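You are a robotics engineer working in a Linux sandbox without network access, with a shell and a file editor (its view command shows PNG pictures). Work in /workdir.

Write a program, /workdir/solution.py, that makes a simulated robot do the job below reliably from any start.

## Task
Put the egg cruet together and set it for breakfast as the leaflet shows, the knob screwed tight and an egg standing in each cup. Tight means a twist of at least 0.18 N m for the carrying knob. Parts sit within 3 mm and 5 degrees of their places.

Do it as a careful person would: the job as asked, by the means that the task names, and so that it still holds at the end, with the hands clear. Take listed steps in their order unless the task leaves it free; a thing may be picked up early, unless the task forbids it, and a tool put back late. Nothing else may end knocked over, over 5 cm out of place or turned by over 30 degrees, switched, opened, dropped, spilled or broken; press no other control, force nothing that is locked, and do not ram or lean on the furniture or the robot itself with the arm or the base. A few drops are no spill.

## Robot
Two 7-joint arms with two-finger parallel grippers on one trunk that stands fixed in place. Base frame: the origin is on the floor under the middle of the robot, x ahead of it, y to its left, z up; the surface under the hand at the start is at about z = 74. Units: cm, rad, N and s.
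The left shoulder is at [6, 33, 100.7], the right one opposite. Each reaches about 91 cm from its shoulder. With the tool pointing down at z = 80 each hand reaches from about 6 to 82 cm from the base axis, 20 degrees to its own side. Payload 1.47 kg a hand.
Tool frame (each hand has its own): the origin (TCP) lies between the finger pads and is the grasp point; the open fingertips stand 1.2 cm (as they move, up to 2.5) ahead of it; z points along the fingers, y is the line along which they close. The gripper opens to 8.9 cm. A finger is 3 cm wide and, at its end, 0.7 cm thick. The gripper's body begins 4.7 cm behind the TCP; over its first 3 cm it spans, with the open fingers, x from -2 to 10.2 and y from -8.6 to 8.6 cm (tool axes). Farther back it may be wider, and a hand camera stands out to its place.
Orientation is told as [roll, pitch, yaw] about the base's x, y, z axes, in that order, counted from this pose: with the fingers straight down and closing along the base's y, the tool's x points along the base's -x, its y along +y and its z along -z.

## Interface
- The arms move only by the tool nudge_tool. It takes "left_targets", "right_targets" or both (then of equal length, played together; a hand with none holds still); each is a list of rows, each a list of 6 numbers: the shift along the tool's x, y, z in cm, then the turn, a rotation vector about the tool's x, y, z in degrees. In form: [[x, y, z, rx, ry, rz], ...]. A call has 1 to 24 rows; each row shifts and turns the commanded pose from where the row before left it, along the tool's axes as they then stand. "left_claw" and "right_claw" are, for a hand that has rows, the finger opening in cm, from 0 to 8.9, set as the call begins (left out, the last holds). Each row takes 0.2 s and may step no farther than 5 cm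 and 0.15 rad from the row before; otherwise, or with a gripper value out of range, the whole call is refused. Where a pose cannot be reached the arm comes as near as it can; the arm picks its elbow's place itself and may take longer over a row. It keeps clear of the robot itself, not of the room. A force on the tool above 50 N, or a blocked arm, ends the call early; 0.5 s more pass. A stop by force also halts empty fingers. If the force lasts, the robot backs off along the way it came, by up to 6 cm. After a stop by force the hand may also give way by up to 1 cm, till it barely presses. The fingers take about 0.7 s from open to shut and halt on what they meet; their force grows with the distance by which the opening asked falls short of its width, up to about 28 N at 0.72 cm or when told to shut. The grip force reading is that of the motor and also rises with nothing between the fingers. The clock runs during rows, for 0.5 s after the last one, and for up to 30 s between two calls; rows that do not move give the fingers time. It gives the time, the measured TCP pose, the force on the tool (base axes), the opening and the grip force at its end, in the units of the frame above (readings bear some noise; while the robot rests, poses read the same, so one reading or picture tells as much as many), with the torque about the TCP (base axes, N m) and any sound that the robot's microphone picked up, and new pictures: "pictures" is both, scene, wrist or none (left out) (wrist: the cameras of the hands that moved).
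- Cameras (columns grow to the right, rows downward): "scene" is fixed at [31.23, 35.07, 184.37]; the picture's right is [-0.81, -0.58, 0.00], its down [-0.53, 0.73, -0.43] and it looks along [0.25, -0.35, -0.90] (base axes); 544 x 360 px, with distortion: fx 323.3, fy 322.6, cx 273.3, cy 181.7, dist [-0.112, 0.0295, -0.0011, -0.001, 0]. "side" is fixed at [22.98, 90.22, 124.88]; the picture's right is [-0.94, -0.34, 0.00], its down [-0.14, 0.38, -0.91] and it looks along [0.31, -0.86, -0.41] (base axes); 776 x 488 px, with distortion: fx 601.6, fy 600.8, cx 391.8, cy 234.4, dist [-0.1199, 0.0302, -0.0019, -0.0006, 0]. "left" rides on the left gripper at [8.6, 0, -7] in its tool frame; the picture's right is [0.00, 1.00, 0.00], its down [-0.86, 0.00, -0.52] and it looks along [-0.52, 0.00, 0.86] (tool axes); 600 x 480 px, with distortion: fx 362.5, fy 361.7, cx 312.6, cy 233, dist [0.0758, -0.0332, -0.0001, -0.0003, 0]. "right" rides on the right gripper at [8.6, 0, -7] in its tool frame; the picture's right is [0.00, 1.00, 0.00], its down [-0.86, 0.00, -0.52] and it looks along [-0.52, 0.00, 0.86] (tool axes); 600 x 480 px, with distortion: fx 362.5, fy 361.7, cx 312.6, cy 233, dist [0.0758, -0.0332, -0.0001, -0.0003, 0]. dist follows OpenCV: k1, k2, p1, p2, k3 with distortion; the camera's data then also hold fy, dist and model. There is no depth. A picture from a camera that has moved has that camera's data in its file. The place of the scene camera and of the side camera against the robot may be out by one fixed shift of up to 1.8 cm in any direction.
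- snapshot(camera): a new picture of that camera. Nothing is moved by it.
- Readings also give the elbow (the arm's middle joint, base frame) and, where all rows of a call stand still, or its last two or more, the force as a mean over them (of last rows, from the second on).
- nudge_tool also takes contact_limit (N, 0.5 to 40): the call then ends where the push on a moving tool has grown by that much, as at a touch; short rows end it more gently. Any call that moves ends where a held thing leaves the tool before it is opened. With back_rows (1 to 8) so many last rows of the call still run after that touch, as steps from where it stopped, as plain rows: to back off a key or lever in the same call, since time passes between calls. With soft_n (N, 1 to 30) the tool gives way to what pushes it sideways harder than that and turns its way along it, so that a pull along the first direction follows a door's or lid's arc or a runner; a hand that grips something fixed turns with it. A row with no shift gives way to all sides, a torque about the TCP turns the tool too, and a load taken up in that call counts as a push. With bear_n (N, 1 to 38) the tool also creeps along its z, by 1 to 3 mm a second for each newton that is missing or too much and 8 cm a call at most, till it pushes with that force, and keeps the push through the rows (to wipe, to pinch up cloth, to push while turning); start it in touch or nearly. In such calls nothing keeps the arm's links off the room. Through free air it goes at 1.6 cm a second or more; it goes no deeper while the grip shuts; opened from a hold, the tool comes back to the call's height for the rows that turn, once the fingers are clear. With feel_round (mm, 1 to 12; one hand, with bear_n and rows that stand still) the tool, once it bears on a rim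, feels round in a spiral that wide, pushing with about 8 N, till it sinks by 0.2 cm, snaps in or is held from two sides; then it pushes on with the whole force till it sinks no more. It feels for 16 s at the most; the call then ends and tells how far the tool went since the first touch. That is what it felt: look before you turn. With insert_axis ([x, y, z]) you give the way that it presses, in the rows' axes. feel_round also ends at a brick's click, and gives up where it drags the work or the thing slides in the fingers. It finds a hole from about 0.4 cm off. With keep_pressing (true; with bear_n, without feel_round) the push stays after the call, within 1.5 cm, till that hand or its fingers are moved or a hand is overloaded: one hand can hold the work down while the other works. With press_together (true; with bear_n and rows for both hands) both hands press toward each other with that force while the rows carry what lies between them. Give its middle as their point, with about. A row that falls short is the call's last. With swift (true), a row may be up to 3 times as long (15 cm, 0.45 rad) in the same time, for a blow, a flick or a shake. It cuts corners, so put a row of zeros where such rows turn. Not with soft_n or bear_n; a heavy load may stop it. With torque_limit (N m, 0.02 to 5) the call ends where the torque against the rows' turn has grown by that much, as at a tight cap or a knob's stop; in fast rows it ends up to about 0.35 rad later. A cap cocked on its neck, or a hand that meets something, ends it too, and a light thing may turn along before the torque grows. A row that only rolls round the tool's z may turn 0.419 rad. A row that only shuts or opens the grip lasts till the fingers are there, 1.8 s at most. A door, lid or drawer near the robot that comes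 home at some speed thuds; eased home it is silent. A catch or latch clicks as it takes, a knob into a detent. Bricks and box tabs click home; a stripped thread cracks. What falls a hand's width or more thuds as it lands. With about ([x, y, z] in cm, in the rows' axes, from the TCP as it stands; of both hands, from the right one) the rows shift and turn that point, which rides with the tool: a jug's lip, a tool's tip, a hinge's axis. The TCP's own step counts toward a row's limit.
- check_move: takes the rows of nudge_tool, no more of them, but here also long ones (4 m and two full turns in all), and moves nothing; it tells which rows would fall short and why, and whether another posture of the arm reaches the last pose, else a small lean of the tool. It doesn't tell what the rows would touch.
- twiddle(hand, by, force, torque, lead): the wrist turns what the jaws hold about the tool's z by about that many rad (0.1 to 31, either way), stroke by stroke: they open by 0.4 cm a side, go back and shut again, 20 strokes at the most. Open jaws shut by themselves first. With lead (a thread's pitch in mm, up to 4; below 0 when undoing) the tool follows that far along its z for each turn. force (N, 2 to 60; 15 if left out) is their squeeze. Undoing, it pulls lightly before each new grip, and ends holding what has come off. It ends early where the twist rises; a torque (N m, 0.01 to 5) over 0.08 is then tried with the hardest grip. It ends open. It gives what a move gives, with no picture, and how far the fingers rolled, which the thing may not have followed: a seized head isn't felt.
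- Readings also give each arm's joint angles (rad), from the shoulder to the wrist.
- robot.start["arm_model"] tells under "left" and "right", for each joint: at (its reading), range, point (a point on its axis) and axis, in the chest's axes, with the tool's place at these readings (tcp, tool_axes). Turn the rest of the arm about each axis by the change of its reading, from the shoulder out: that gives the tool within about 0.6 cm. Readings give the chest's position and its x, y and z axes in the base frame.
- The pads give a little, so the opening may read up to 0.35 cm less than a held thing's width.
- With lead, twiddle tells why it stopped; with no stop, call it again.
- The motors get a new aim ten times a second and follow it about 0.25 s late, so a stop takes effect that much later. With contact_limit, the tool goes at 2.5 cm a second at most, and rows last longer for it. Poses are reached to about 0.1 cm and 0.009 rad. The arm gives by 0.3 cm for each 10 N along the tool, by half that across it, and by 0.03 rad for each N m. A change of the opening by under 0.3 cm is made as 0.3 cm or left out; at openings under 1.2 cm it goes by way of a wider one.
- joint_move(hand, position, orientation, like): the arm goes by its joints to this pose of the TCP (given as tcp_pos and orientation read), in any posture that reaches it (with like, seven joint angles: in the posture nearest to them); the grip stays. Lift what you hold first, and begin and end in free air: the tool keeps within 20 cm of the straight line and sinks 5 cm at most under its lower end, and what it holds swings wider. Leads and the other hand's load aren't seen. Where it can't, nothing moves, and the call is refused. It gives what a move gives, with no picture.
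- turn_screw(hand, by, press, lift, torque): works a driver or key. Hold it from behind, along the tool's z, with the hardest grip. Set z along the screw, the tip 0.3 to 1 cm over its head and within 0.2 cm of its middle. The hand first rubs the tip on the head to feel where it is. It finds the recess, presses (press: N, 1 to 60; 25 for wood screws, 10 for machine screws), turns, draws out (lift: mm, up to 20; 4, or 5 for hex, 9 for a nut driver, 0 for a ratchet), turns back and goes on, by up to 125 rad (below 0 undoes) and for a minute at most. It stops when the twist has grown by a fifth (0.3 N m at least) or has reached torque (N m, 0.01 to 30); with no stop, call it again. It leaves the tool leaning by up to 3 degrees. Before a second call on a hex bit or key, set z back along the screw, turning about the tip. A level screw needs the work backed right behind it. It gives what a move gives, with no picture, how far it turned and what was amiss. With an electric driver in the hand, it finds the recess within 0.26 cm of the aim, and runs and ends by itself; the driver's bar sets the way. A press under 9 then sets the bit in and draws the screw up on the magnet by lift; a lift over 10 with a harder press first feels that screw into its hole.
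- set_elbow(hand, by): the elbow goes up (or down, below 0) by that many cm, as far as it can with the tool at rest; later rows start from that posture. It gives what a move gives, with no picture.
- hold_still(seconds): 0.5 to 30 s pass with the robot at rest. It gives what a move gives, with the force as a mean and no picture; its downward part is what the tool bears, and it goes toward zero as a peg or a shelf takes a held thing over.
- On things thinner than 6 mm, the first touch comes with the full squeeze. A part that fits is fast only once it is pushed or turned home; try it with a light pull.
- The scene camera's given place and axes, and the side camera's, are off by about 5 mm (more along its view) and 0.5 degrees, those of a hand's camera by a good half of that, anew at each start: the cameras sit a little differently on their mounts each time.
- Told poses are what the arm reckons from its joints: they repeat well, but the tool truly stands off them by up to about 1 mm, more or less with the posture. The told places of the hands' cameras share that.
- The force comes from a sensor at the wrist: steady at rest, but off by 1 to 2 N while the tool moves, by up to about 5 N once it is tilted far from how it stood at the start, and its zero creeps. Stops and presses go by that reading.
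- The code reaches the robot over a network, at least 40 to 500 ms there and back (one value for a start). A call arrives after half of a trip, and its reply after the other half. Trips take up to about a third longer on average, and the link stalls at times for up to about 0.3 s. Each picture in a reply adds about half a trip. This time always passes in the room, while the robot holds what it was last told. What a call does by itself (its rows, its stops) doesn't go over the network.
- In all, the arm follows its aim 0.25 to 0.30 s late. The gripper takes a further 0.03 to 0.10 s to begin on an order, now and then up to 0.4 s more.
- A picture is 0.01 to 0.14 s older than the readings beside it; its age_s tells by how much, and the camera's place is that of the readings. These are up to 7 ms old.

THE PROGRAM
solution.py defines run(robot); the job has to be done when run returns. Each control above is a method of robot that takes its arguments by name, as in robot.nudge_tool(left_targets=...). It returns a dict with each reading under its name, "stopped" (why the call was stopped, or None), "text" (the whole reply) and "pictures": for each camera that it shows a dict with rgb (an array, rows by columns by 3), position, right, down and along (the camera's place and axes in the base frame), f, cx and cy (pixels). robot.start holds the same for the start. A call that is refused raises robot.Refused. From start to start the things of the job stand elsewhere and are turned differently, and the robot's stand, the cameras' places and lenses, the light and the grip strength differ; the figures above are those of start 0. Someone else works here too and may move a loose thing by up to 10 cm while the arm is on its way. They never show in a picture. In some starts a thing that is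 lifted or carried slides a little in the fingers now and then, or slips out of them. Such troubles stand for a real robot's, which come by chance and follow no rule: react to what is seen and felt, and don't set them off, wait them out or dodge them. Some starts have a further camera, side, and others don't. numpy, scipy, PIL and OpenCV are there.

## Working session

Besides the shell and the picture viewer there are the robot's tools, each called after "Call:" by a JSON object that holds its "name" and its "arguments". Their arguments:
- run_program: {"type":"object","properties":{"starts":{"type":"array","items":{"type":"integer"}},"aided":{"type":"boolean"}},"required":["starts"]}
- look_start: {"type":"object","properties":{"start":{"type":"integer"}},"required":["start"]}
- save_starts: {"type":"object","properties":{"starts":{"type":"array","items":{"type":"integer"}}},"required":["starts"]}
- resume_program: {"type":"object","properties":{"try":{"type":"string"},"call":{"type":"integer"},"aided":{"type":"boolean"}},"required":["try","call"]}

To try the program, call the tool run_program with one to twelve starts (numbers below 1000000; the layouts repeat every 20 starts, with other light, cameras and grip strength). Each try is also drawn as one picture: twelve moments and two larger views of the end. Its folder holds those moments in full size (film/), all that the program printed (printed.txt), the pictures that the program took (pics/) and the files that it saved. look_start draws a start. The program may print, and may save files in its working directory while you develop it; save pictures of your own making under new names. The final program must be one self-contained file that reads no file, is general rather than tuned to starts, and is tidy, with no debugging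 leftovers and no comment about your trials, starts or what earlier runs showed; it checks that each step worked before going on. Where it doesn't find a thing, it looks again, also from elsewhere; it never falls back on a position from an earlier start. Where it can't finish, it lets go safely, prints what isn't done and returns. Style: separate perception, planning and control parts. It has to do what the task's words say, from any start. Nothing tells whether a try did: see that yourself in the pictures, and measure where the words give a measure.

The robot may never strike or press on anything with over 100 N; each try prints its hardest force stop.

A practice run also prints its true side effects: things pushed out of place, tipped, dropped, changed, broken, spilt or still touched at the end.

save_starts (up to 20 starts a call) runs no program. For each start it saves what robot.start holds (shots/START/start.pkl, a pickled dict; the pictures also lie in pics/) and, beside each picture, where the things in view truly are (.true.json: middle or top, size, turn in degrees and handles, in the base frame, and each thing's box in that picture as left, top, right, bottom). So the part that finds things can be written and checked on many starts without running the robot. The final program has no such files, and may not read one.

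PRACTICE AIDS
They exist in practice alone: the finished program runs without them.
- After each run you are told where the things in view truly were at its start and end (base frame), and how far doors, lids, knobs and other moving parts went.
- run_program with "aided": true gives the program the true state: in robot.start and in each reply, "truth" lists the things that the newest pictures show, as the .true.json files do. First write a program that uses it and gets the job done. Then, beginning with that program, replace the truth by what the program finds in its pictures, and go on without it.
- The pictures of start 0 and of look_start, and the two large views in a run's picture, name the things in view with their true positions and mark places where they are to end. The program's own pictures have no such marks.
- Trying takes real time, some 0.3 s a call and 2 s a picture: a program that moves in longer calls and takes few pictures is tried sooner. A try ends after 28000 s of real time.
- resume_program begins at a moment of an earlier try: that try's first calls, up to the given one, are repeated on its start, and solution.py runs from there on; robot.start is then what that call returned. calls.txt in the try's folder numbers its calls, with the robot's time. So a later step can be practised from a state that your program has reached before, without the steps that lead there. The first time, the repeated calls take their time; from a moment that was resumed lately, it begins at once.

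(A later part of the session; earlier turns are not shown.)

```bash
cd /workdir; cat src/56_handler.py src/50_control.py
```

```text
TIGHT = 0.26
TAPS = np.vstack([0 * X] + [radius * turn(Z, np.arange(0, 360, step))[:, :3, 0]
                            for radius, step in ((0.22, 60), (0.45, 30))])
TOPPLING = (53, 58)  # tilts from which a bar that is held by its faces settles flat when it is let go


class Handler:
    """Carries out transfers: takes a part, carries it, sets it down and lets go."""

    def __init__(self, arms):
        self.arms, self.scene = arms, arms.scene
        self.knob_tight = False

    def move(self, planner, transfer):
        arm = next(arm for arm in self.arms if arm.body is transfer.body)
        try:
            self.take(arm, planner, transfer)
        except Trouble:
            self.scene.snags.append(transfer.pick.tool)
            raise
        if transfer.target:
            self.deliver(arm, transfer.grip, transfer.target, transfer.put)
        else:
            self.free_hand(arm)

    def take(self, arm, planner, transfer):
        """Pick a part up and see how it lies in the hand; one taken askew settles only once it is lifted."""
        part, opening = planner.part, planner.opening(transfer.grip, transfer.pick, transfer.source)
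        self.approach(arm, part, transfer.pick, opening)
        self.close(arm, part, transfer, opening)
        if transfer.target:
            view = arm.look()
            dump('held', [view], self.scene, part, arm.pose @ arm.hold.pose)  #DBG
            arm.hold.size_up(view, arm.pose, self.scene.blockers(part))
        fallen = part.model is SPOON and not transfer.source.depth
        if not (self.draw_out(arm, planner) if fallen else self.lift(arm, transfer.source.rise)):
            self.release(arm, opening, transfer.pick.way)
            raise Trouble(f"the {part.model.name} couldn't be lifted")
        if not transfer.target:
            view = arm.look()
            dump('held', [view], self.scene, part, arm.pose @ arm.hold.pose)  #DBG
            arm.hold.size_up_askew(view, arm.pose, self.scene.obstacles(part))

    def approach(self, arm, part, reach, opening):
        """Bring the open fingers round a part, after a last look at it."""
        model = part.model
        self.arms.travel(arm, shift(*reach.way) @ reach.tool, reach.joints)
        view = arm.look(opening)
        found = fit(model, part.pose, [view], self.scene.blockers(part), SLIDING, reaches=(10, 6, 4, 2))
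        dbg('ready', (found.pose - part.pose)[:3, 3], 'q %.2f %.2f %.1f' % (found.outline, found.paint, found.sight), 'opening', opening)  #DBG
        dump('ready', [view], self.scene, part, found.pose)  #DBG
        blind = end_on(model, part.pose, view)
        if found.sight > 0.15 and (found.paint if blind else found.quality) < DOUBTFUL:
            raise Trouble(f"the {model.name} is no longer where it was")
        correction = shift(*model.centre(found.pose) - part.centre) if found.sight > 0.15 and not blind else np.eye(4)
        tool, part.pose = correction @ reach.tool, correction @ part.pose
        arm.glide((shift(*reach.way / 4) @ tool, 1.0), (tool, 0.3), contact_limit=6)
        if np.linalg.norm((arm.pose - tool)[:3, 3]) > 0.3:
            dbg('met', (arm.pose - tool)[:3, 3], arm.force)  #DBG
            arm.glide((shift(*reach.way) @ tool, 1.0))
            raise Trouble(f"the fingers met something on the way to the {model.name}")
        if model is SPOON and angle(part.pose[:3, 2], Z) > 70:
            self.touch_down(arm, part)

    def touch_down(self, arm, part):
        """Feel for the top under the fingertips and stop just over it, so that they get well round a lying spoon.

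        Of one that lies flat, the touch also tells the exact height.
        """
        start = arm.pose  #DBG
        arm.glide((shift(z=-0.6) @ arm.pose, 0.08), contact_limit=2)
        dbg('touched', (arm.pose - start)[:3, 3], arm.force, bool(arm.stopped))  #DBG
        if arm.stopped:
            centres, radii = arm.load.spheres(arm.pose)
            rise = (centres[:, 2] - radii).min() - SPOON.lowest(part.pose)
            dbg('rise', rise, part.pose[2, 2])  #DBG
            if abs(part.pose[2, 2]) < 0.01 and abs(rise) < 0.4:
                part.pose = shift(z=rise) @ part.pose
            arm.glide((shift(z=0.07) @ arm.pose, 0.1))

    def close(self, arm, part, transfer, opening):
        """Shut the fingers; a knob that is on its stud is also unscrewed, and a bar taken askew may turn on edge."""
        grip, model = transfer.grip, part.model
        before, force = arm.pose, arm.force  #DBG
        arm.set_opening(0)
        dbg('closed', model.name, arm.width, (arm.force - force) @ arm.pose[:3, :3], (arm.pose - before)[:3, 3] @ arm.pose[:3, :3])  #DBG
        pose = model.aligned(inverse(arm.pose) @ part.pose, inverse(grip.tool))
        if transfer.source.name == "knob":
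            self.unscrew(arm)
        least = BAR.height if model is BAR and not transfer.target else grip.width
        if not max(least - 0.55, 0.35 * least) < arm.width < grip.width + grip.extra + 0.3:
            dbg('width', arm.width)  #DBG
            self.release(arm, opening, transfer.pick.way)
            raise Trouble(f"the fingers didn't close on the {model.name} as they should")
        if transfer.target:
            pose[1, 3] -= model.centre(pose)[1]
        arm.hold, part.fetched = Hold(part, pose, arm.width), not transfer.target

    def draw_out(self, arm, planner):
        """Draw a fallen spoon out from under what would catch it, and raise it with care; tells whether it came."""
        aside, start = planner.way_aside(arm.pose, arm.load), shift(z=SKIM) @ arm.pose
        dbg('aside', aside)  #DBG
        if aside.any():
            arm.glide((start, 0.2), (shift(*aside) @ start, 0.4), contact_limit=4)
        return self.lift(arm, OVER_BAR)

    def lift(self, arm, rise):
        """Raise the held part, or go back if it is fast; tells whether it came."""
        start = arm.pose
        came = arm.glide((shift(z=1) @ start, 0.3), (shift(z=rise) @ start, 1.5), contact_limit=7)
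        if not came:
            arm.glide((start, 0.3), contact_limit=12)
        return came

    def withdraw(self, arm, rise, idle_force):
        """Take a part back off its place, unless a light pull shows that it has caught there; tells whether it came."""
        start = arm.pose
        arm.glide((shift(z=0.5) @ start, 0.2))
        dbg('pulled', arm.force - idle_force)  #DBG
        if arm.force[2] > idle_force[2] - 5 and self.lift(arm, rise - 0.5):
            return True
        arm.glide((start, 0.2))
        return False

    def deliver(self, arm, grip, target, reach):
        """Set the held part down at the target; where either has moved too far for that, find a new way or a stop."""
        hold, model, failures = arm.hold, arm.hold.part.model, 0
        for _ in range(6):
            planned = model.aligned(target.pose, reach.tool @ inverse(grip.tool))
            self.arms.travel(arm, shift(z=target.rise) @ planned @ inverse(hold.pose), reach.joints)
            wanted, idle_force = model.aligned(self.aim(arm, target), planned), arm.force
            if (model.deviation(hold.pose, inverse(grip.tool)) > (0.3, 5, 5)).any() \
                    or model.deviation(wanted, planned)[0] > 1.5:
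                grip, target, reach = self.way_down(arm, [target])
                continue
            short = self.seat(arm, wanted @ inverse(hold.pose), target, spiral=3 + 2 * failures)
            if target.keeps(short, failures > 0) or not self.withdraw(arm, max(target.rise - short, 2), idle_force):
                if model is KNOB and target.name:
                    self.screw(arm)
                hold.part.pose = model.levelled(wanted)
                planner = Planner(self.scene, [arm.body], hold.part)
                self.release(arm, min(planner.opening(grip, reach, target), grip.width + 1.2), reach.way)
                return
            failures += 1
            if failures == 3:
                break
        self.scene.snags.append(reach.tool)
        raise Trouble(f"the {model.name} doesn't go into its place")

    def way_down(self, arm, targets=()):
        """The grip as it now is, with the first of the targets or else a stop where it lets the hand put its part."""
        part = arm.hold.part
        grip = Grip(inverse(arm.hold.pose), arm.hold.width, 0.0, True)
        planner = Planner(self.scene, [arm.body], part, grips=[grip])
        tilts = TOPPLING if part.model is BAR and grip.width < 1.8 else ()
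        for stations in [[target] for target in targets] + list(planner.stops(tilts)):
            options = [(station, reach) for station in stations for reach in planner.reaches(station).values()]
            if options:
                station, reach = min(options, key=lambda option: option[1].cost)
                dbg('way down', station.name, show(part.model, station.pose), reach.cost)  #DBG
                return grip, station, reach
        raise Trouble(f"there is no way to put the {part.model.name} down")

    def aim(self, arm, target):
        """Look at the held part and at its target; gives the pose that the target turns out to have."""
        scene, hold, view = self.scene, arm.hold, arm.look()
        shows = hold.follow(view, arm.pose, scene.obstacles(hold.part).grown(0.2))
        dbg('aim', err(hold.part.model, arm.pose @ hold.pose))  #DBG
        dump('aim', [view], scene, hold.part, arm.pose @ hold.pose)  #DBG
        if not shows:
            raise Trouble(f"the {hold.part.model.name} can't be made out in the hand")
        hold.part.pose = arm.pose @ hold.pose
        return scene.pinpoint(target, [view])

    def seat(self, arm, tool, target, spiral):
        """Lower the held part until it bears, if need be push and feel for the hole; gives how far it stays short."""
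        def height():
            return (arm.pose - tool)[2, 3]

        depth, down = target.depth, (-Z @ tool[:3, :3]).tolist()
        entry = [(depth - 0.3, 0.1), (0.4, 0.3)] if depth > 1 and target.model is not EGG else []
        legs = [(depth + 0.5, 0.6)] + entry + [(-0.5 if depth else -1.0, 0.1)]
        arm.glide((shift(z=depth + 1.2) @ tool, 1.0), contact_limit=6)
        if target.in_rack:
            self.tap_for_hole(arm, shift(z=depth) @ tool)
        for _ in range(6):
            before = height()
            arm.glide(*[(frame(tool[:3, :3], arm.pose[:3, 3] + (level - before) * Z), pace)
                        for level, pace in legs if level < before], contact_limit=4)
            dbg('lowered', (arm.pose - tool)[:3, 3], arm.force, arm.width)  #DBG
            touch = height()
            if touch > target.slack and depth:
                arm.nudge(np.zeros((4, 6)), bear_n=6, insert_axis=down)
                dbg('pushed', (arm.pose - tool)[:3, 3], arm.force)  #DBG
            if height() > max(target.slack, touch - 0.3) and target.name and target.model is not EGG:
                arm.nudge(np.zeros((2, 6)), bear_n=6, feel_round=spiral, insert_axis=down)
                dbg('felt', (arm.pose - tool)[:3, 3], arm.force)  #DBG
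            if height() < target.slack or height() > touch - 0.3:
                break
        return height()

    def tap_for_hole(self, arm, mouth):
        """Try spots round a pose until the spoon's end goes in; feeling would twist it out of a mere pinch."""
        for offset in TAPS:
            spot = shift(*offset) @ mouth
            arm.glide((shift(z=spot[2, 3] + 0.6 - arm.pose[2, 3]) @ arm.pose, 0.4), (shift(z=0.6) @ spot, 0.3))
            went = arm.glide((shift(z=-1.0) @ spot, 0.1), contact_limit=3)
            dbg('tap', offset, (arm.pose - spot)[:3, 3], arm.force, went, arm.width)  #DBG
            if went or arm.pose[2, 3] < spot[2, 3] - 0.7:
                return

    def screw(self, arm):
        """Turn the knob until the twist tells that it is tight."""
        arm.hold = None
        for _ in range(4):
            arm.call("twiddle", hand=arm.hand, by=15, force=20, torque=TIGHT, lead=10 * THREAD_PITCH)
            dbg('twiddled', arm.pose[:3, 3], arm.force, arm.torque, arm.width)  #DBG
            if arm.stopped:
                self.knob_tight = "torque" in arm.stopped
                break

    def unscrew(self, arm):
        """Turn the knob back until it is free, and hold it."""
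        self.knob_tight, start = False, arm.pose
        for _ in range(4):
            arm.call("twiddle", hand=arm.hand, by=-15, force=20, torque=2 * TIGHT, lead=-10 * THREAD_PITCH)
            dbg('untwiddled', arm.pose[:3, 3], arm.force, arm.torque, arm.width)  #DBG
            if arm.stopped:
                break
        arm.glide((frame(start[:3, :3], arm.pose[:3, 3]), 1.0))
        arm.set_opening(0)

    def release(self, arm, opening, way):
        arm.hold = None
        arm.set_opening(opening)
        arm.glide((shift(*way / 4) @ arm.pose, 0.5), (shift(*way) @ arm.pose, 1.5))

    def free_hand(self, arm):
        """Put down what the hand holds: neatly if that can be done, else by lowering it until it bears."""
        try:
            self.deliver(arm, *self.way_down(arm))
        except Trouble:
            dbg('free_hand', sys.exc_info()[1])  #DBG
            if not arm.hold:
                raise
        if arm.hold:
            self.lower_anyhow(arm)

    def lower_anyhow(self, arm):
        """Lower the held part just as it lies in the hand, over the nearest free spot that the arm can get to."""
        hold, spots = arm.hold, Planner(self.scene, [], arm.hold.part).free_spots()
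        for spot in sorted(spots, key=lambda spot: np.linalg.norm(spot - arm.pose[:3, 3])):
            if self.arms.try_travel(arm, frame(arm.pose[:3, :3], spot + 14 * Z), arm.joints):
                break
        arm.glide((shift(z=self.scene.level - arm.pose[2, 3]) @ arm.pose, 0.3), contact_limit=4)
        hold.part.pose = arm.pose @ hold.pose
        self.release(arm, arm.width + 1.2, BACK_OFF * Z)


# ======================================================================================
# Control
# ======================================================================================


class Trouble(Exception):
    """A step went wrong; looking again and starting it afresh may help."""


class Refusal(Trouble):
    """The robot didn't take a call, and nothing has moved."""


class Bump(Trouble):
    """An arm was stopped on a way that was thought to be free."""


class Slip(Trouble):
    """A part has left the fingers at the pose that it now has."""

    def __init__(self, part):
        super().__init__(f"the {part.model.name} slipped out of the fingers")
        self.part = part


class Arm:
    """One arm with its hand and camera. Poses are in the frame that its camera's data are told in."""

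    def __init__(self, robot, hand):
        self.robot, self.hand = robot, hand
        self.body = Kinematics(robot.start, hand)
        self.mount, self.offset, self.bias = np.eye(4), np.zeros(3), np.zeros(3)
        self.hold = None
        self.take(robot.start)

    def take(self, reply):
        readings = {key.removeprefix(self.hand + "_"): value for key, value in reply.items()}
        axes = Rotation.from_euler("xyz", readings["orientation"]).as_matrix()
        self.pose = frame(axes, readings["tcp_pos"] + self.bias + self.offset) @ FINGERS_DOWN
        self.joints = np.array(readings["joint angles"])
        self.width = readings["gripper_width"]
        self.force, self.torque = np.array(readings["force"]), np.array(readings["ft_torque"])
        self.stopped = reply.get("stopped")
        return reply

    def call(self, control, **arguments):
        try:
            reply = self.take(getattr(self.robot, control)(**arguments))
        except self.robot.Refused as refusal:
            raise Refusal(f"{control} was refused: {refusal}") from refusal
        if self.hold and (self.width < self.hold.width / 2 or "left the tool" in (self.stopped or "")):
            dbg('SLIP', self.hold.width, self.width, self.pose[:3, 3])  #DBG
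            hold, self.hold = self.hold, None
            hold.part.pose = self.pose @ hold.pose
            raise Slip(hold.part)
        return reply

    def nudge(self, rows, claw=None, **options):
        if claw is not None:
            options[self.hand + "_claw"] = float(np.clip(claw, 0, FULL_OPENING))
        return self.call("nudge_tool", **{self.hand + "_targets": np.asarray(rows, float).tolist()}, **options)

    def rows(self, start, target, pace):
        way, rotation = (target - start)[:3, 3], start[:3, :3].T @ rotation_between(start, target)
        count = int(max(1, np.ceil(np.linalg.norm(way) / pace), np.ceil(np.linalg.norm(rotation) / 0.1)))
        axes = start[:3, :3] @ Rotation.from_rotvec(np.outer(np.arange(count) / count, rotation)).as_matrix()
        return np.hstack([way @ axes, np.tile(np.degrees(rotation), (count, 1))]) / count

    def glide(self, *legs, **options):
        """Move the tool straight along (target, cm per row) legs; tells whether it got there unstopped."""
        starts = [self.pose] + [target for target, _ in legs]
        rows = np.concatenate([self.rows(start, *leg) for start, leg in zip(starts, legs)])
        for first in range(0, len(rows), 24):
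            self.nudge(rows[first:first + 24], **options)
            if self.stopped:
                return False
        return True

    def swing(self, joints, target=None):
        """Go by the joints to a posture, or else by nudges along the same way; the target is the exact end pose."""
        target = self.body.tool(joints[None])[0] if target is None else target
        orientation = Rotation.from_matrix((target @ FINGERS_DOWN)[:3, :3]).as_euler("xyz")
        try:
            self.call("joint_move", hand=self.hand, position=(target[:3, 3] - self.bias - self.offset).tolist(),
                      orientation=orientation.tolist(), like=joints.tolist())
        except Refusal:
            poses = list(self.body.tool(between(self.joints, joints, 0.08))[:-1]) + [target]
            self.glide(*[(pose, 3.0) for pose in poses], contact_limit=10)
            dbg('nudged instead', (self.pose - target)[:3, 3], self.joints - joints)  #DBG
        if self.stopped:
            raise Bump(f"the {self.hand} arm was stopped: {self.stopped}")
        if np.linalg.norm((self.pose - target)[:3, 3]) > 2:
            raise Trouble(f"the {self.hand} arm didn't get where it should")

    def pass_through(self, postures):
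        """Go from posture to posture as long as the arm takes them; tells whether it did to the end."""
        for posture in postures:
            self.swing(posture)
            if np.abs(self.joints - posture).max() > 0.6:
                dbg('other posture', self.joints, posture)  #DBG
                return False
        return True

    def set_opening(self, width):
        self.nudge(np.zeros((1, 6)), width)

    def view_of(self, picture):
        view = View(picture, self.mount, self.offset)
        tool = view.told @ inverse(CAMERA)
        self.bias += (tool - self.pose)[:3, 3]
        self.pose = tool
        view.hand = finger_solids(self.width).at(tool)
        return view

    def look(self, opening=None):
        return self.view_of(self.nudge(np.zeros((1, 6)), opening, pictures="wrist")["pictures"][self.hand])

    @property
    def load(self):
        hold = self.hold
        return Load(self.width, place(hold.pose, hold.part.model.hull[::19])) if hold else Load(self.width)
```

```bash
cd /workdir; cat src/46_transfers.py src/52_arms.py
```

```text
BACK_OFF, LEAST_PLAY, TRANSFER_COST = 6.0, 0.7, 5.0
SKIM, OVER_BAR = 0.5, 10.0  # how far a fallen spoon is raised to draw it along, and to have it clear of the cruet
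RANDOM = np.random.default_rng(0)


@dataclass
class Reach:
    """How a hand stands at a place: the tool's pose, the arm's joints, and the way from there out into free air."""
    cost: float
    tool: np.ndarray
    joints: np.ndarray
    way: np.ndarray


@dataclass
class Transfer:
    """One move of a part by one hand; with no target, the part is only to be brought out into the open."""
    body: Kinematics
    grip: Grip
    source: Place
    pick: Reach
    target: Place = None
    put: Reach = None

    @property
    def strain(self):
        return self.grip.cost + self.pick.cost

    @property
    def cost(self):
        """Hard reaches count extra, so that two easy moves go before a hard one; a fetch has more moves to follow."""
        reaches = np.array([self.strain, self.put.cost if self.put else 2 * TRANSFER_COST])
        return TRANSFER_COST + (reaches + 2 * np.maximum(reaches - 4, 0)).sum()


def tightness(gaps, floor):
    """A cost for a hand's gaps to other things and to the tops."""
    return 4 * ramp(-gaps, -1.2, -0.1) ** 2 + ramp(-floor, -0.35, -0.08)


class Planner:
    """Finds a string of transfers, with stops in between to change grip or hand, that brings a part to a goal."""

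    def __init__(self, scene, bodies, part, grips=None):
        self.scene, self.bodies, self.part, self.model = scene, bodies, part, part.model
        cups = [cup for cup in scene.parts if part.model is EGG and cup.model is CUP and scene.seat_of(CUP, cup.pose)]
        self.flats = sum((CUP.solids.at(cup.pose) for cup in cups), scene.flats().widened(0.35))
        self.obstacles = scene.obstacles(part, *cups)
        self.grips = grips or GRIPS[part.model]
        self.known = {}

    def hand_gaps(self, tools, widths, ways, rise, least=0.1):
        """The hand's least gap to other things on its way in and out, and its gap to the tops."""
        spheres = place(tools, hand_centres(widths))
        closed = place(tools, hand_centres(widths - LEAST_PLAY))
        floor = np.minimum(self.flats.clearance(spheres, HAND_RADII), self.flats.clearance(closed, HAND_RADII))
        gaps = np.where(floor > least - 0.02, 1.5, least)
        for back, up in ((0, 0), (0.25, 0), (0.6, 0), (1, 0), (0, 1.5), (0, 3), (0, 0.7 * rise), (0, rise)):
            rows = gaps > least
            shifted = spheres[rows] + (up * Z + back * ways[rows])[:, None]
            gaps[rows] = np.minimum(gaps[rows], self.obstacles.clearance(shifted, HAND_RADII, 1.5))
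        return gaps, floor

    def snag_costs(self, tools):
        """A cost for putting the fingers just where they have failed before."""
        costs = np.zeros(len(tools))
        for snag in self.scene.snags:
            way = inverse(snag) @ tools
            near = np.linalg.norm(way[:, :3, 3], axis=1) < 0.8
            costs += 2.5 * (near & (way[:, 2, 2] > 0.98) & (way[:, 1, 1] ** 2 > 0.95))
        return costs

    def jam_costs(self, pose, tools, samples):
        """A cost for skewed grips on the bar that can't swing it square, since it would run into something."""
        squared = tools @ inverse(rough_grips(BAR, samples * [1, 1, 0, 1, 1, 1])[0])
        rim = lattice((-1.2, 1.2), span(6.4, 1.6), (0.5,))
        gaps = (self.scene.flats() + self.obstacles).clearance(place(np.vstack([squared, [pose]]), rim), 0 * rim[:, 0])
        return 8 * ramp(min(gaps[-1], 0) - gaps[:-1], 0.05, 0.35)

    def arm_costs(self, body, tools, ways, rise):
        """Postures for the tool poses, with a cost that is infinite where the arm can't work there."""
        joints, fine = body.solve(tools, wall=self.scene.wall)
        costs, rival = body.awkwardness(joints), resting_arm(body.other, self.scene)
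        solids = self.flats + self.obstacles + rival
        for ends in (tools, frame(origin=ways) @ tools, shift(z=rise) @ tools):
            postures, reached = body.solve(ends, joints)
            gaps = solids.clearance(body.spheres(body.links(postures)), ARM_SPHERES[:, 4])
            fine &= reached & (gaps > 1.0) & (np.abs(postures - joints).max(1) < 0.9)
            costs = np.maximum(costs, body.awkwardness(postures) + ramp(-gaps, -3, -1))
        fine &= rival.clearance(*Load(FULL_OPENING).spheres(shift(z=rise) @ tools)) > 2
        return joints, np.where(fine, costs, np.inf)

    def reaches(self, station):
        """The best reach at the station for each arm and grip that have one."""
        if station in self.known:
            return self.known[station]
        usable = [k for k, grip in enumerate(self.grips) if grip.exact or not station.name]
        numbers = np.tile(usable, len(self.model.twins))
        tools = products(station.pose @ self.model.twins, [self.grips[k].tool for k in usable])
        tilts, slopes = angle(tools[:, :3, 2], -Z), np.abs(tools[:, 2, 1])
        keep = (tilts < 80) & (slopes < 0.62)
        numbers, tools, costs = numbers[keep], tools[keep], (0.6 * (tilts / 45) ** 2 + 3 * slopes)[keep]
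        widths = np.array([self.grips[k].width + LEAST_PLAY for k in numbers])
        ways = -BACK_OFF * tools[:, :3, 2]
        gaps, floor = self.hand_gaps(tools, widths, ways, station.rise)
        costs += tightness(gaps, floor) + self.snag_costs(tools)
        best = self.known[station] = {}
        for body in self.bodies:
            rows = np.flatnonzero((gaps > 0.1) & body.may_reach(tools))
            joints, extras = self.arm_costs(body, tools[rows], ways[rows], station.rise) if len(rows) else ((), ())
            for row, posture, extra in zip(rows, joints, extras):
                key, cost = (body, numbers[row]), costs[row] + extra
                if cost < (best[key].cost if key in best else np.inf):
                    best[key] = Reach(cost, tools[row], posture, ways[row])
        return best

    def opening(self, grip, reach, station):
        """The opening that leaves most room both to the part and to its neighbours."""
        plays = np.array([2.4, 1.8, 1.2, LEAST_PLAY])
        widths, tools = grip.width + grip.extra + plays, np.tile(reach.tool, (len(plays), 1, 1))
        gaps, _ = self.hand_gaps(tools, widths, np.tile(reach.way, (len(plays), 1)), station.rise)
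        return widths[np.minimum(gaps, plays / 2).argmax()]

    def transfer(self, source, target):
        """The best single move between two stations, as a list that is empty if there is none."""
        picks = self.reaches(source)
        puts = self.reaches(target) if picks else {}
        options = [Transfer(key[0], self.grips[key[1]], source, picks[key], target, puts[key])
                   for key in picks if key in puts]
        return sorted(options, key=lambda option: option.cost)[:1]

    def rough_reaches(self, body, source, samples):
        """Costs and reaches for rough grips; the last number of each turns the way out from backward to upward.

        A hand that just fails to fit gets a high but finite cost, which tells a search where to go on.
        """
        tools, extras, costs = rough_grips(self.model, samples[:, :6])
        tools = source.pose @ tools
        upward = unit(Z - tools[:, :3, 1] * tools[:, 2:3, 1])
        ways = BACK_OFF * unit(samples[:, 6:] * upward - (1 - samples[:, 6:]) * tools[:, :3, 2])
        rows = np.flatnonzero((angle(tools[:, :3, 2], -Z) < 65) & body.may_reach(tools) & (costs < 20))
        gaps, floor = self.hand_gaps(tools[rows], SHANKS[self.model][3] + extras[rows] + LEAST_PLAY, ways[rows],
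                                     source.rise, -0.8)
        overlap = -np.minimum([gaps, floor], 0).sum(0)
        costs[rows] += tightness(gaps, floor) + self.snag_costs(tools[rows]) \
            + 20 * (np.minimum(gaps, floor) < 0.1) + 20 * overlap
        if self.model is BAR and len(rows):
            costs[rows] += self.jam_costs(source.pose, tools[rows], samples[rows, :6])
        rows = rows[costs[rows].argsort()[:400]]
        joints, strains = self.arm_costs(body, tools[rows], ways[rows], source.rise) if len(rows) else ((), ())
        options = [(Reach(costs[row] + strain, tools[row], posture, ways[row]), extras[row], samples[row])
                   for row, posture, strain in zip(rows, joints, strains) if np.isfinite(strain)]
        return sorted(options, key=lambda option: option[0].cost)

    def fetch(self, source):
        """A move that gets a part out of a tight corner by a rough grip, as a list that is empty if there is none.

        The grip is found by a random search that closes in on the best ones.
        """
        _, first, last, width = SHANKS[self.model]
        limits = np.array([(first, last), (-180, 180), (-25, 25), (-180, 180), (-1.2, 1.2), (0.1, 1.2), (0, 1)])
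        steps, options = np.array([0.5, 8, 6, 8, 0.4, 0.2, 0.3]), []
        for body in self.bodies:
            best = self.rough_reaches(body, source, RANDOM.uniform(*limits.T, (20000, 7)))[:30]
            for scale in (1, 1, 0.6, 0.6, 0.3) if best else ():
                samples = np.repeat([sample for *_, sample in best], 30, 0)
                samples = np.clip(samples + scale * steps * RANDOM.normal(size=samples.shape), *limits.T)
                best = sorted(best + self.rough_reaches(body, source, samples), key=lambda option: option[0].cost)[:30]
            options += [Transfer(body, Grip(inverse(source.pose) @ reach.tool, width, 0.0, False, extra), source, reach)
                        for reach, extra, _ in best[:1] if reach.cost < 20]
        return sorted(options, key=lambda option: option.cost)[:1]

    def way_aside(self, tool, load):
        """The shortest level shift that brings a held part out from under what overhangs it, or else the best one."""
        def gap(aside):
            path = np.vstack([np.outer(np.linspace(0, 1, 25), aside) + SKIM * Z,
                              aside + np.outer(np.arange(SKIM, OVER_BAR, 0.4), Z)])
            return self.obstacles.clearance(*load.spheres(frame(origin=path) @ tool)).min()

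        enough, best = min(self.obstacles.clearance(*load.spheres(tool[None]))[0] - 0.1, -0.3), 0 * X
        for length in (3, 6, 9):
            if gap(best) < enough:
                best = max([best, *length * turn(Z, np.arange(0, 360, 15))[:, :3, 0]], key=gap)
        return best

    def free_spots(self):
        """Level, roomy spots before the base: toward the left, in the middle and toward the right."""
        middle = self.scene.base[:3, 3]
        spots = middle + lattice(np.arange(-27, 9, 1.5), span(39, 1.5))
        spots[:, 2] = self.scene.ground(spots)
        ring = 4.5 * turn(Z, span(180, 45))[:, :3, 0]
        level = np.all([self.scene.ground(spots + way) == spots[:, 2] for way in ring], 0)
        spots = spots[level & (spots[:, 2] < middle[2] - 0.3)]
        room = np.minimum(self.obstacles.distances(spots + 1.5 * Z).min(0), 9)
        return [spots[(room - 0.15 * np.linalg.norm(spots - (middle[0] - 15, y, middle[2]), axis=1)).argmax()]
                for y in (middle[1] + 14, middle[1] / 2, middle[1] - 14)]

    def stops(self, tilts=()):
        """Stations where the part can wait: standing ones, and lying ones at its usual tilt or at the given tilts."""
        spots = [shift(*spot) for spot in self.free_spots()]
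        standing = [holder for holder in self.scene.holders
                    if holder.model is self.model and self.scene.vacant(holder, self.part)]
        if self.model is SPOON:
            spots = [shift(z=0.15) @ spot for spot in spots]
            standing = [replace(holder, pose=holder.pose @ turn(Z, spin))
                        for holder in standing for spin in (0, 45, 90, 135)]
        if self.model.stands:
            standing = [Place(self.model, spot) for spot in spots]
        lying = self.model.resting(tilts or (self.model.rests[self.model.turned],), 45)
        return standing, [Place(self.model, pose) for pose in products(spots, lying)]

    def plan(self, source, goal):
        """The cheapest string of transfers that is found, or an empty one; an unscrewed knob is first set aside."""
        def total(string):
            return sum(step.cost for step in string) if string else np.inf

        best, (standing, lying) = self.transfer(source, goal), self.stops()
        if source.name == "knob":
            return [Transfer(step.body, step.grip, source, step.pick) for step in best]
        for stops in ([[stop] for stop in standing], [[stop] for stop in lying],
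                      [[first, second] for first in lying + standing for second in standing]):
            if stops and total(best) > (len(stops[0]) + 1) * (TRANSFER_COST + 2.5):
                for waits in stops:
                    string = []
                    for leg in zip([source] + waits, waits + [goal]):
                        string = (step := self.transfer(*leg)) and string + step
                        if not string:
                            break
                    best = min(best, string, key=total)
        strain = best[0].strain if best else np.inf
        if not source.name and not source.in_rack and (not best or strain > 6 and not self.part.fetched):
            best = [step for step in self.fetch(source) if step.strain < strain - 3] or best
        return best


def viewpoints(scene, body, joints, part, count=2):
    """Tool poses and postures from which a hand's camera has a part well in sight, and what they cost together."""
    leans = np.concatenate([np.eye(4)[None], products(turn(Z, np.arange(0, 360, 45)), turn(Y, (20, 40)))])
    spots = products(products(leans, FINGERS_DOWN @ turn(Z, np.arange(0, 360, 45))), shift(z=(-11, -15, -20)))
    tools, blockers = shift(*part.centre) @ spots, scene.obstacles(part)
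    solids = scene.flats() + scene.obstacles() + resting_arm(body.other, scene)
    tools = tools[body.may_reach(tools) & (solids.clearance(*Load(FULL_OPENING).spheres(tools)) > 2.5)]
    if not len(tools):
        return [], np.inf
    postures, fine = body.solve(tools, wall=scene.wall)
    fine &= solids.clearance(body.spheres(body.links(postures)), ARM_SPHERES[:, 4]) > 2.5
    rays = place(tools, CAMERA[:3, 3]) - part.centre
    points = place(part.pose, part.model.hull[::len(part.model.hull) // 40])
    blockers = blockers[blockers.distances(part.centre)[:, 0] < 14]
    hidden = np.array([blockers.block(points, part.centre + ray).mean() for ray in rays])
    costs = np.where(fine, 0.7 * body.awkwardness(postures) + 4 * hidden + np.abs(angle(rays, Z) - 42) / 25
                     + 0.15 * (np.linalg.norm(rays, axis=1) - 20), np.inf)
    chosen, total = [], 0
    for _ in range(count):
        ranks = costs + 0.1 * np.abs(postures - joints).sum(1)
        best = ranks.argmin()
        if np.isfinite(costs[best]):
            chosen.append((tools[best], postures[best]))
        total, joints = total + costs[best], postures[best]
        costs += 4 * (1 - np.sin(np.radians(angle(rays * [1, 1, 0], rays[best] * [1, 1, 0])))) \
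            + 3 * ramp(-angle(rays, rays[best]), -50, -20)
    return chosen, total


class Arms:
    """Both arms, of which one is at work while the other keeps out of its way."""

    def __init__(self, left, right, scene):
        self.left, self.right, self.scene = left, right, scene
        left.body.other, right.body.other = right.body, left.body
        self.busy = right

    def __iter__(self):
        return iter((self.left, self.right))

    def in_turn(self):
        """Both arms, the one at work first."""
        return sorted(self, key=lambda arm: arm is not self.busy)

    def travel(self, arm, target, joints=None, room=-np.inf):
        """Go through free air to a pose, in a posture like the given one, if the arm has that much room there."""
        scene, other = self.scene, self.right if arm is self.left else self.left
        if self.busy is other:
            self.park(other)
        self.busy = arm
        (joints,), (reached,) = arm.body.solve(target[None], joints, scene.wall if joints is None else None)
        if not reached:
            raise Trouble("a pose is out of reach")
        solids = scene.flats() + scene.obstacles(arm.hold and arm.hold.part) + arm_solids(other.body, other.joints)
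        for _ in range(3):
            route = Route(arm.body, arm.joints, joints, arm.load, solids)
            postures = route.find(scene.level, scene.wall) if route.end_gaps[:, 1].min() > room else None
            if postures is None:
                dbg('no route', arm.hand, arm.joints, joints, target[:3, 3])  #DBG
                break
            if arm.pass_through(postures[:-1]):
                arm.swing(joints, target)
                return
        raise Trouble("there is no clear way")

    def try_travel(self, arm, target, joints):
        """Travel to a pose if there is a way and room to spare there; tells whether the arm went."""
        try:
            self.travel(arm, target, joints, room=1.0)
        except (Bump, Slip):
            raise
        except Trouble:
            dbg('tour', sys.exc_info()[1])  #DBG
            return False
        return True

    def park(self, arm):
        self.travel(arm, rest_pose(arm.body, self.scene))
        self.busy = None

    def draw_up(self, arm):
        """Lift an empty hand out from among the things, whose places may have changed."""
        rise = self.scene.level + 18 - arm.pose[2, 3]
        inward = unit((arm.body.shoulder - arm.pose[:3, 3]) * [1, 1, 0])
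        options = frame(origin=rise * Z + np.outer((0, 1.5, 3, 5), inward)) @ arm.pose
        if rise > 0:
            arm.glide((options[arm.body.solve(options, arm.joints)[1].argmax()], 1.0), contact_limit=12)

    def tour(self, arm, stops):
        """Pictures from those of the stops, each a pose with its posture or None, that the arm can get to."""
        views = []
        for pose, joints in stops:
            if self.try_travel(arm, pose, joints):
                if arm.width < FULL_OPENING - 0.3:
                    arm.set_opening(FULL_OPENING)
                views.append(arm.look())
        return views
```

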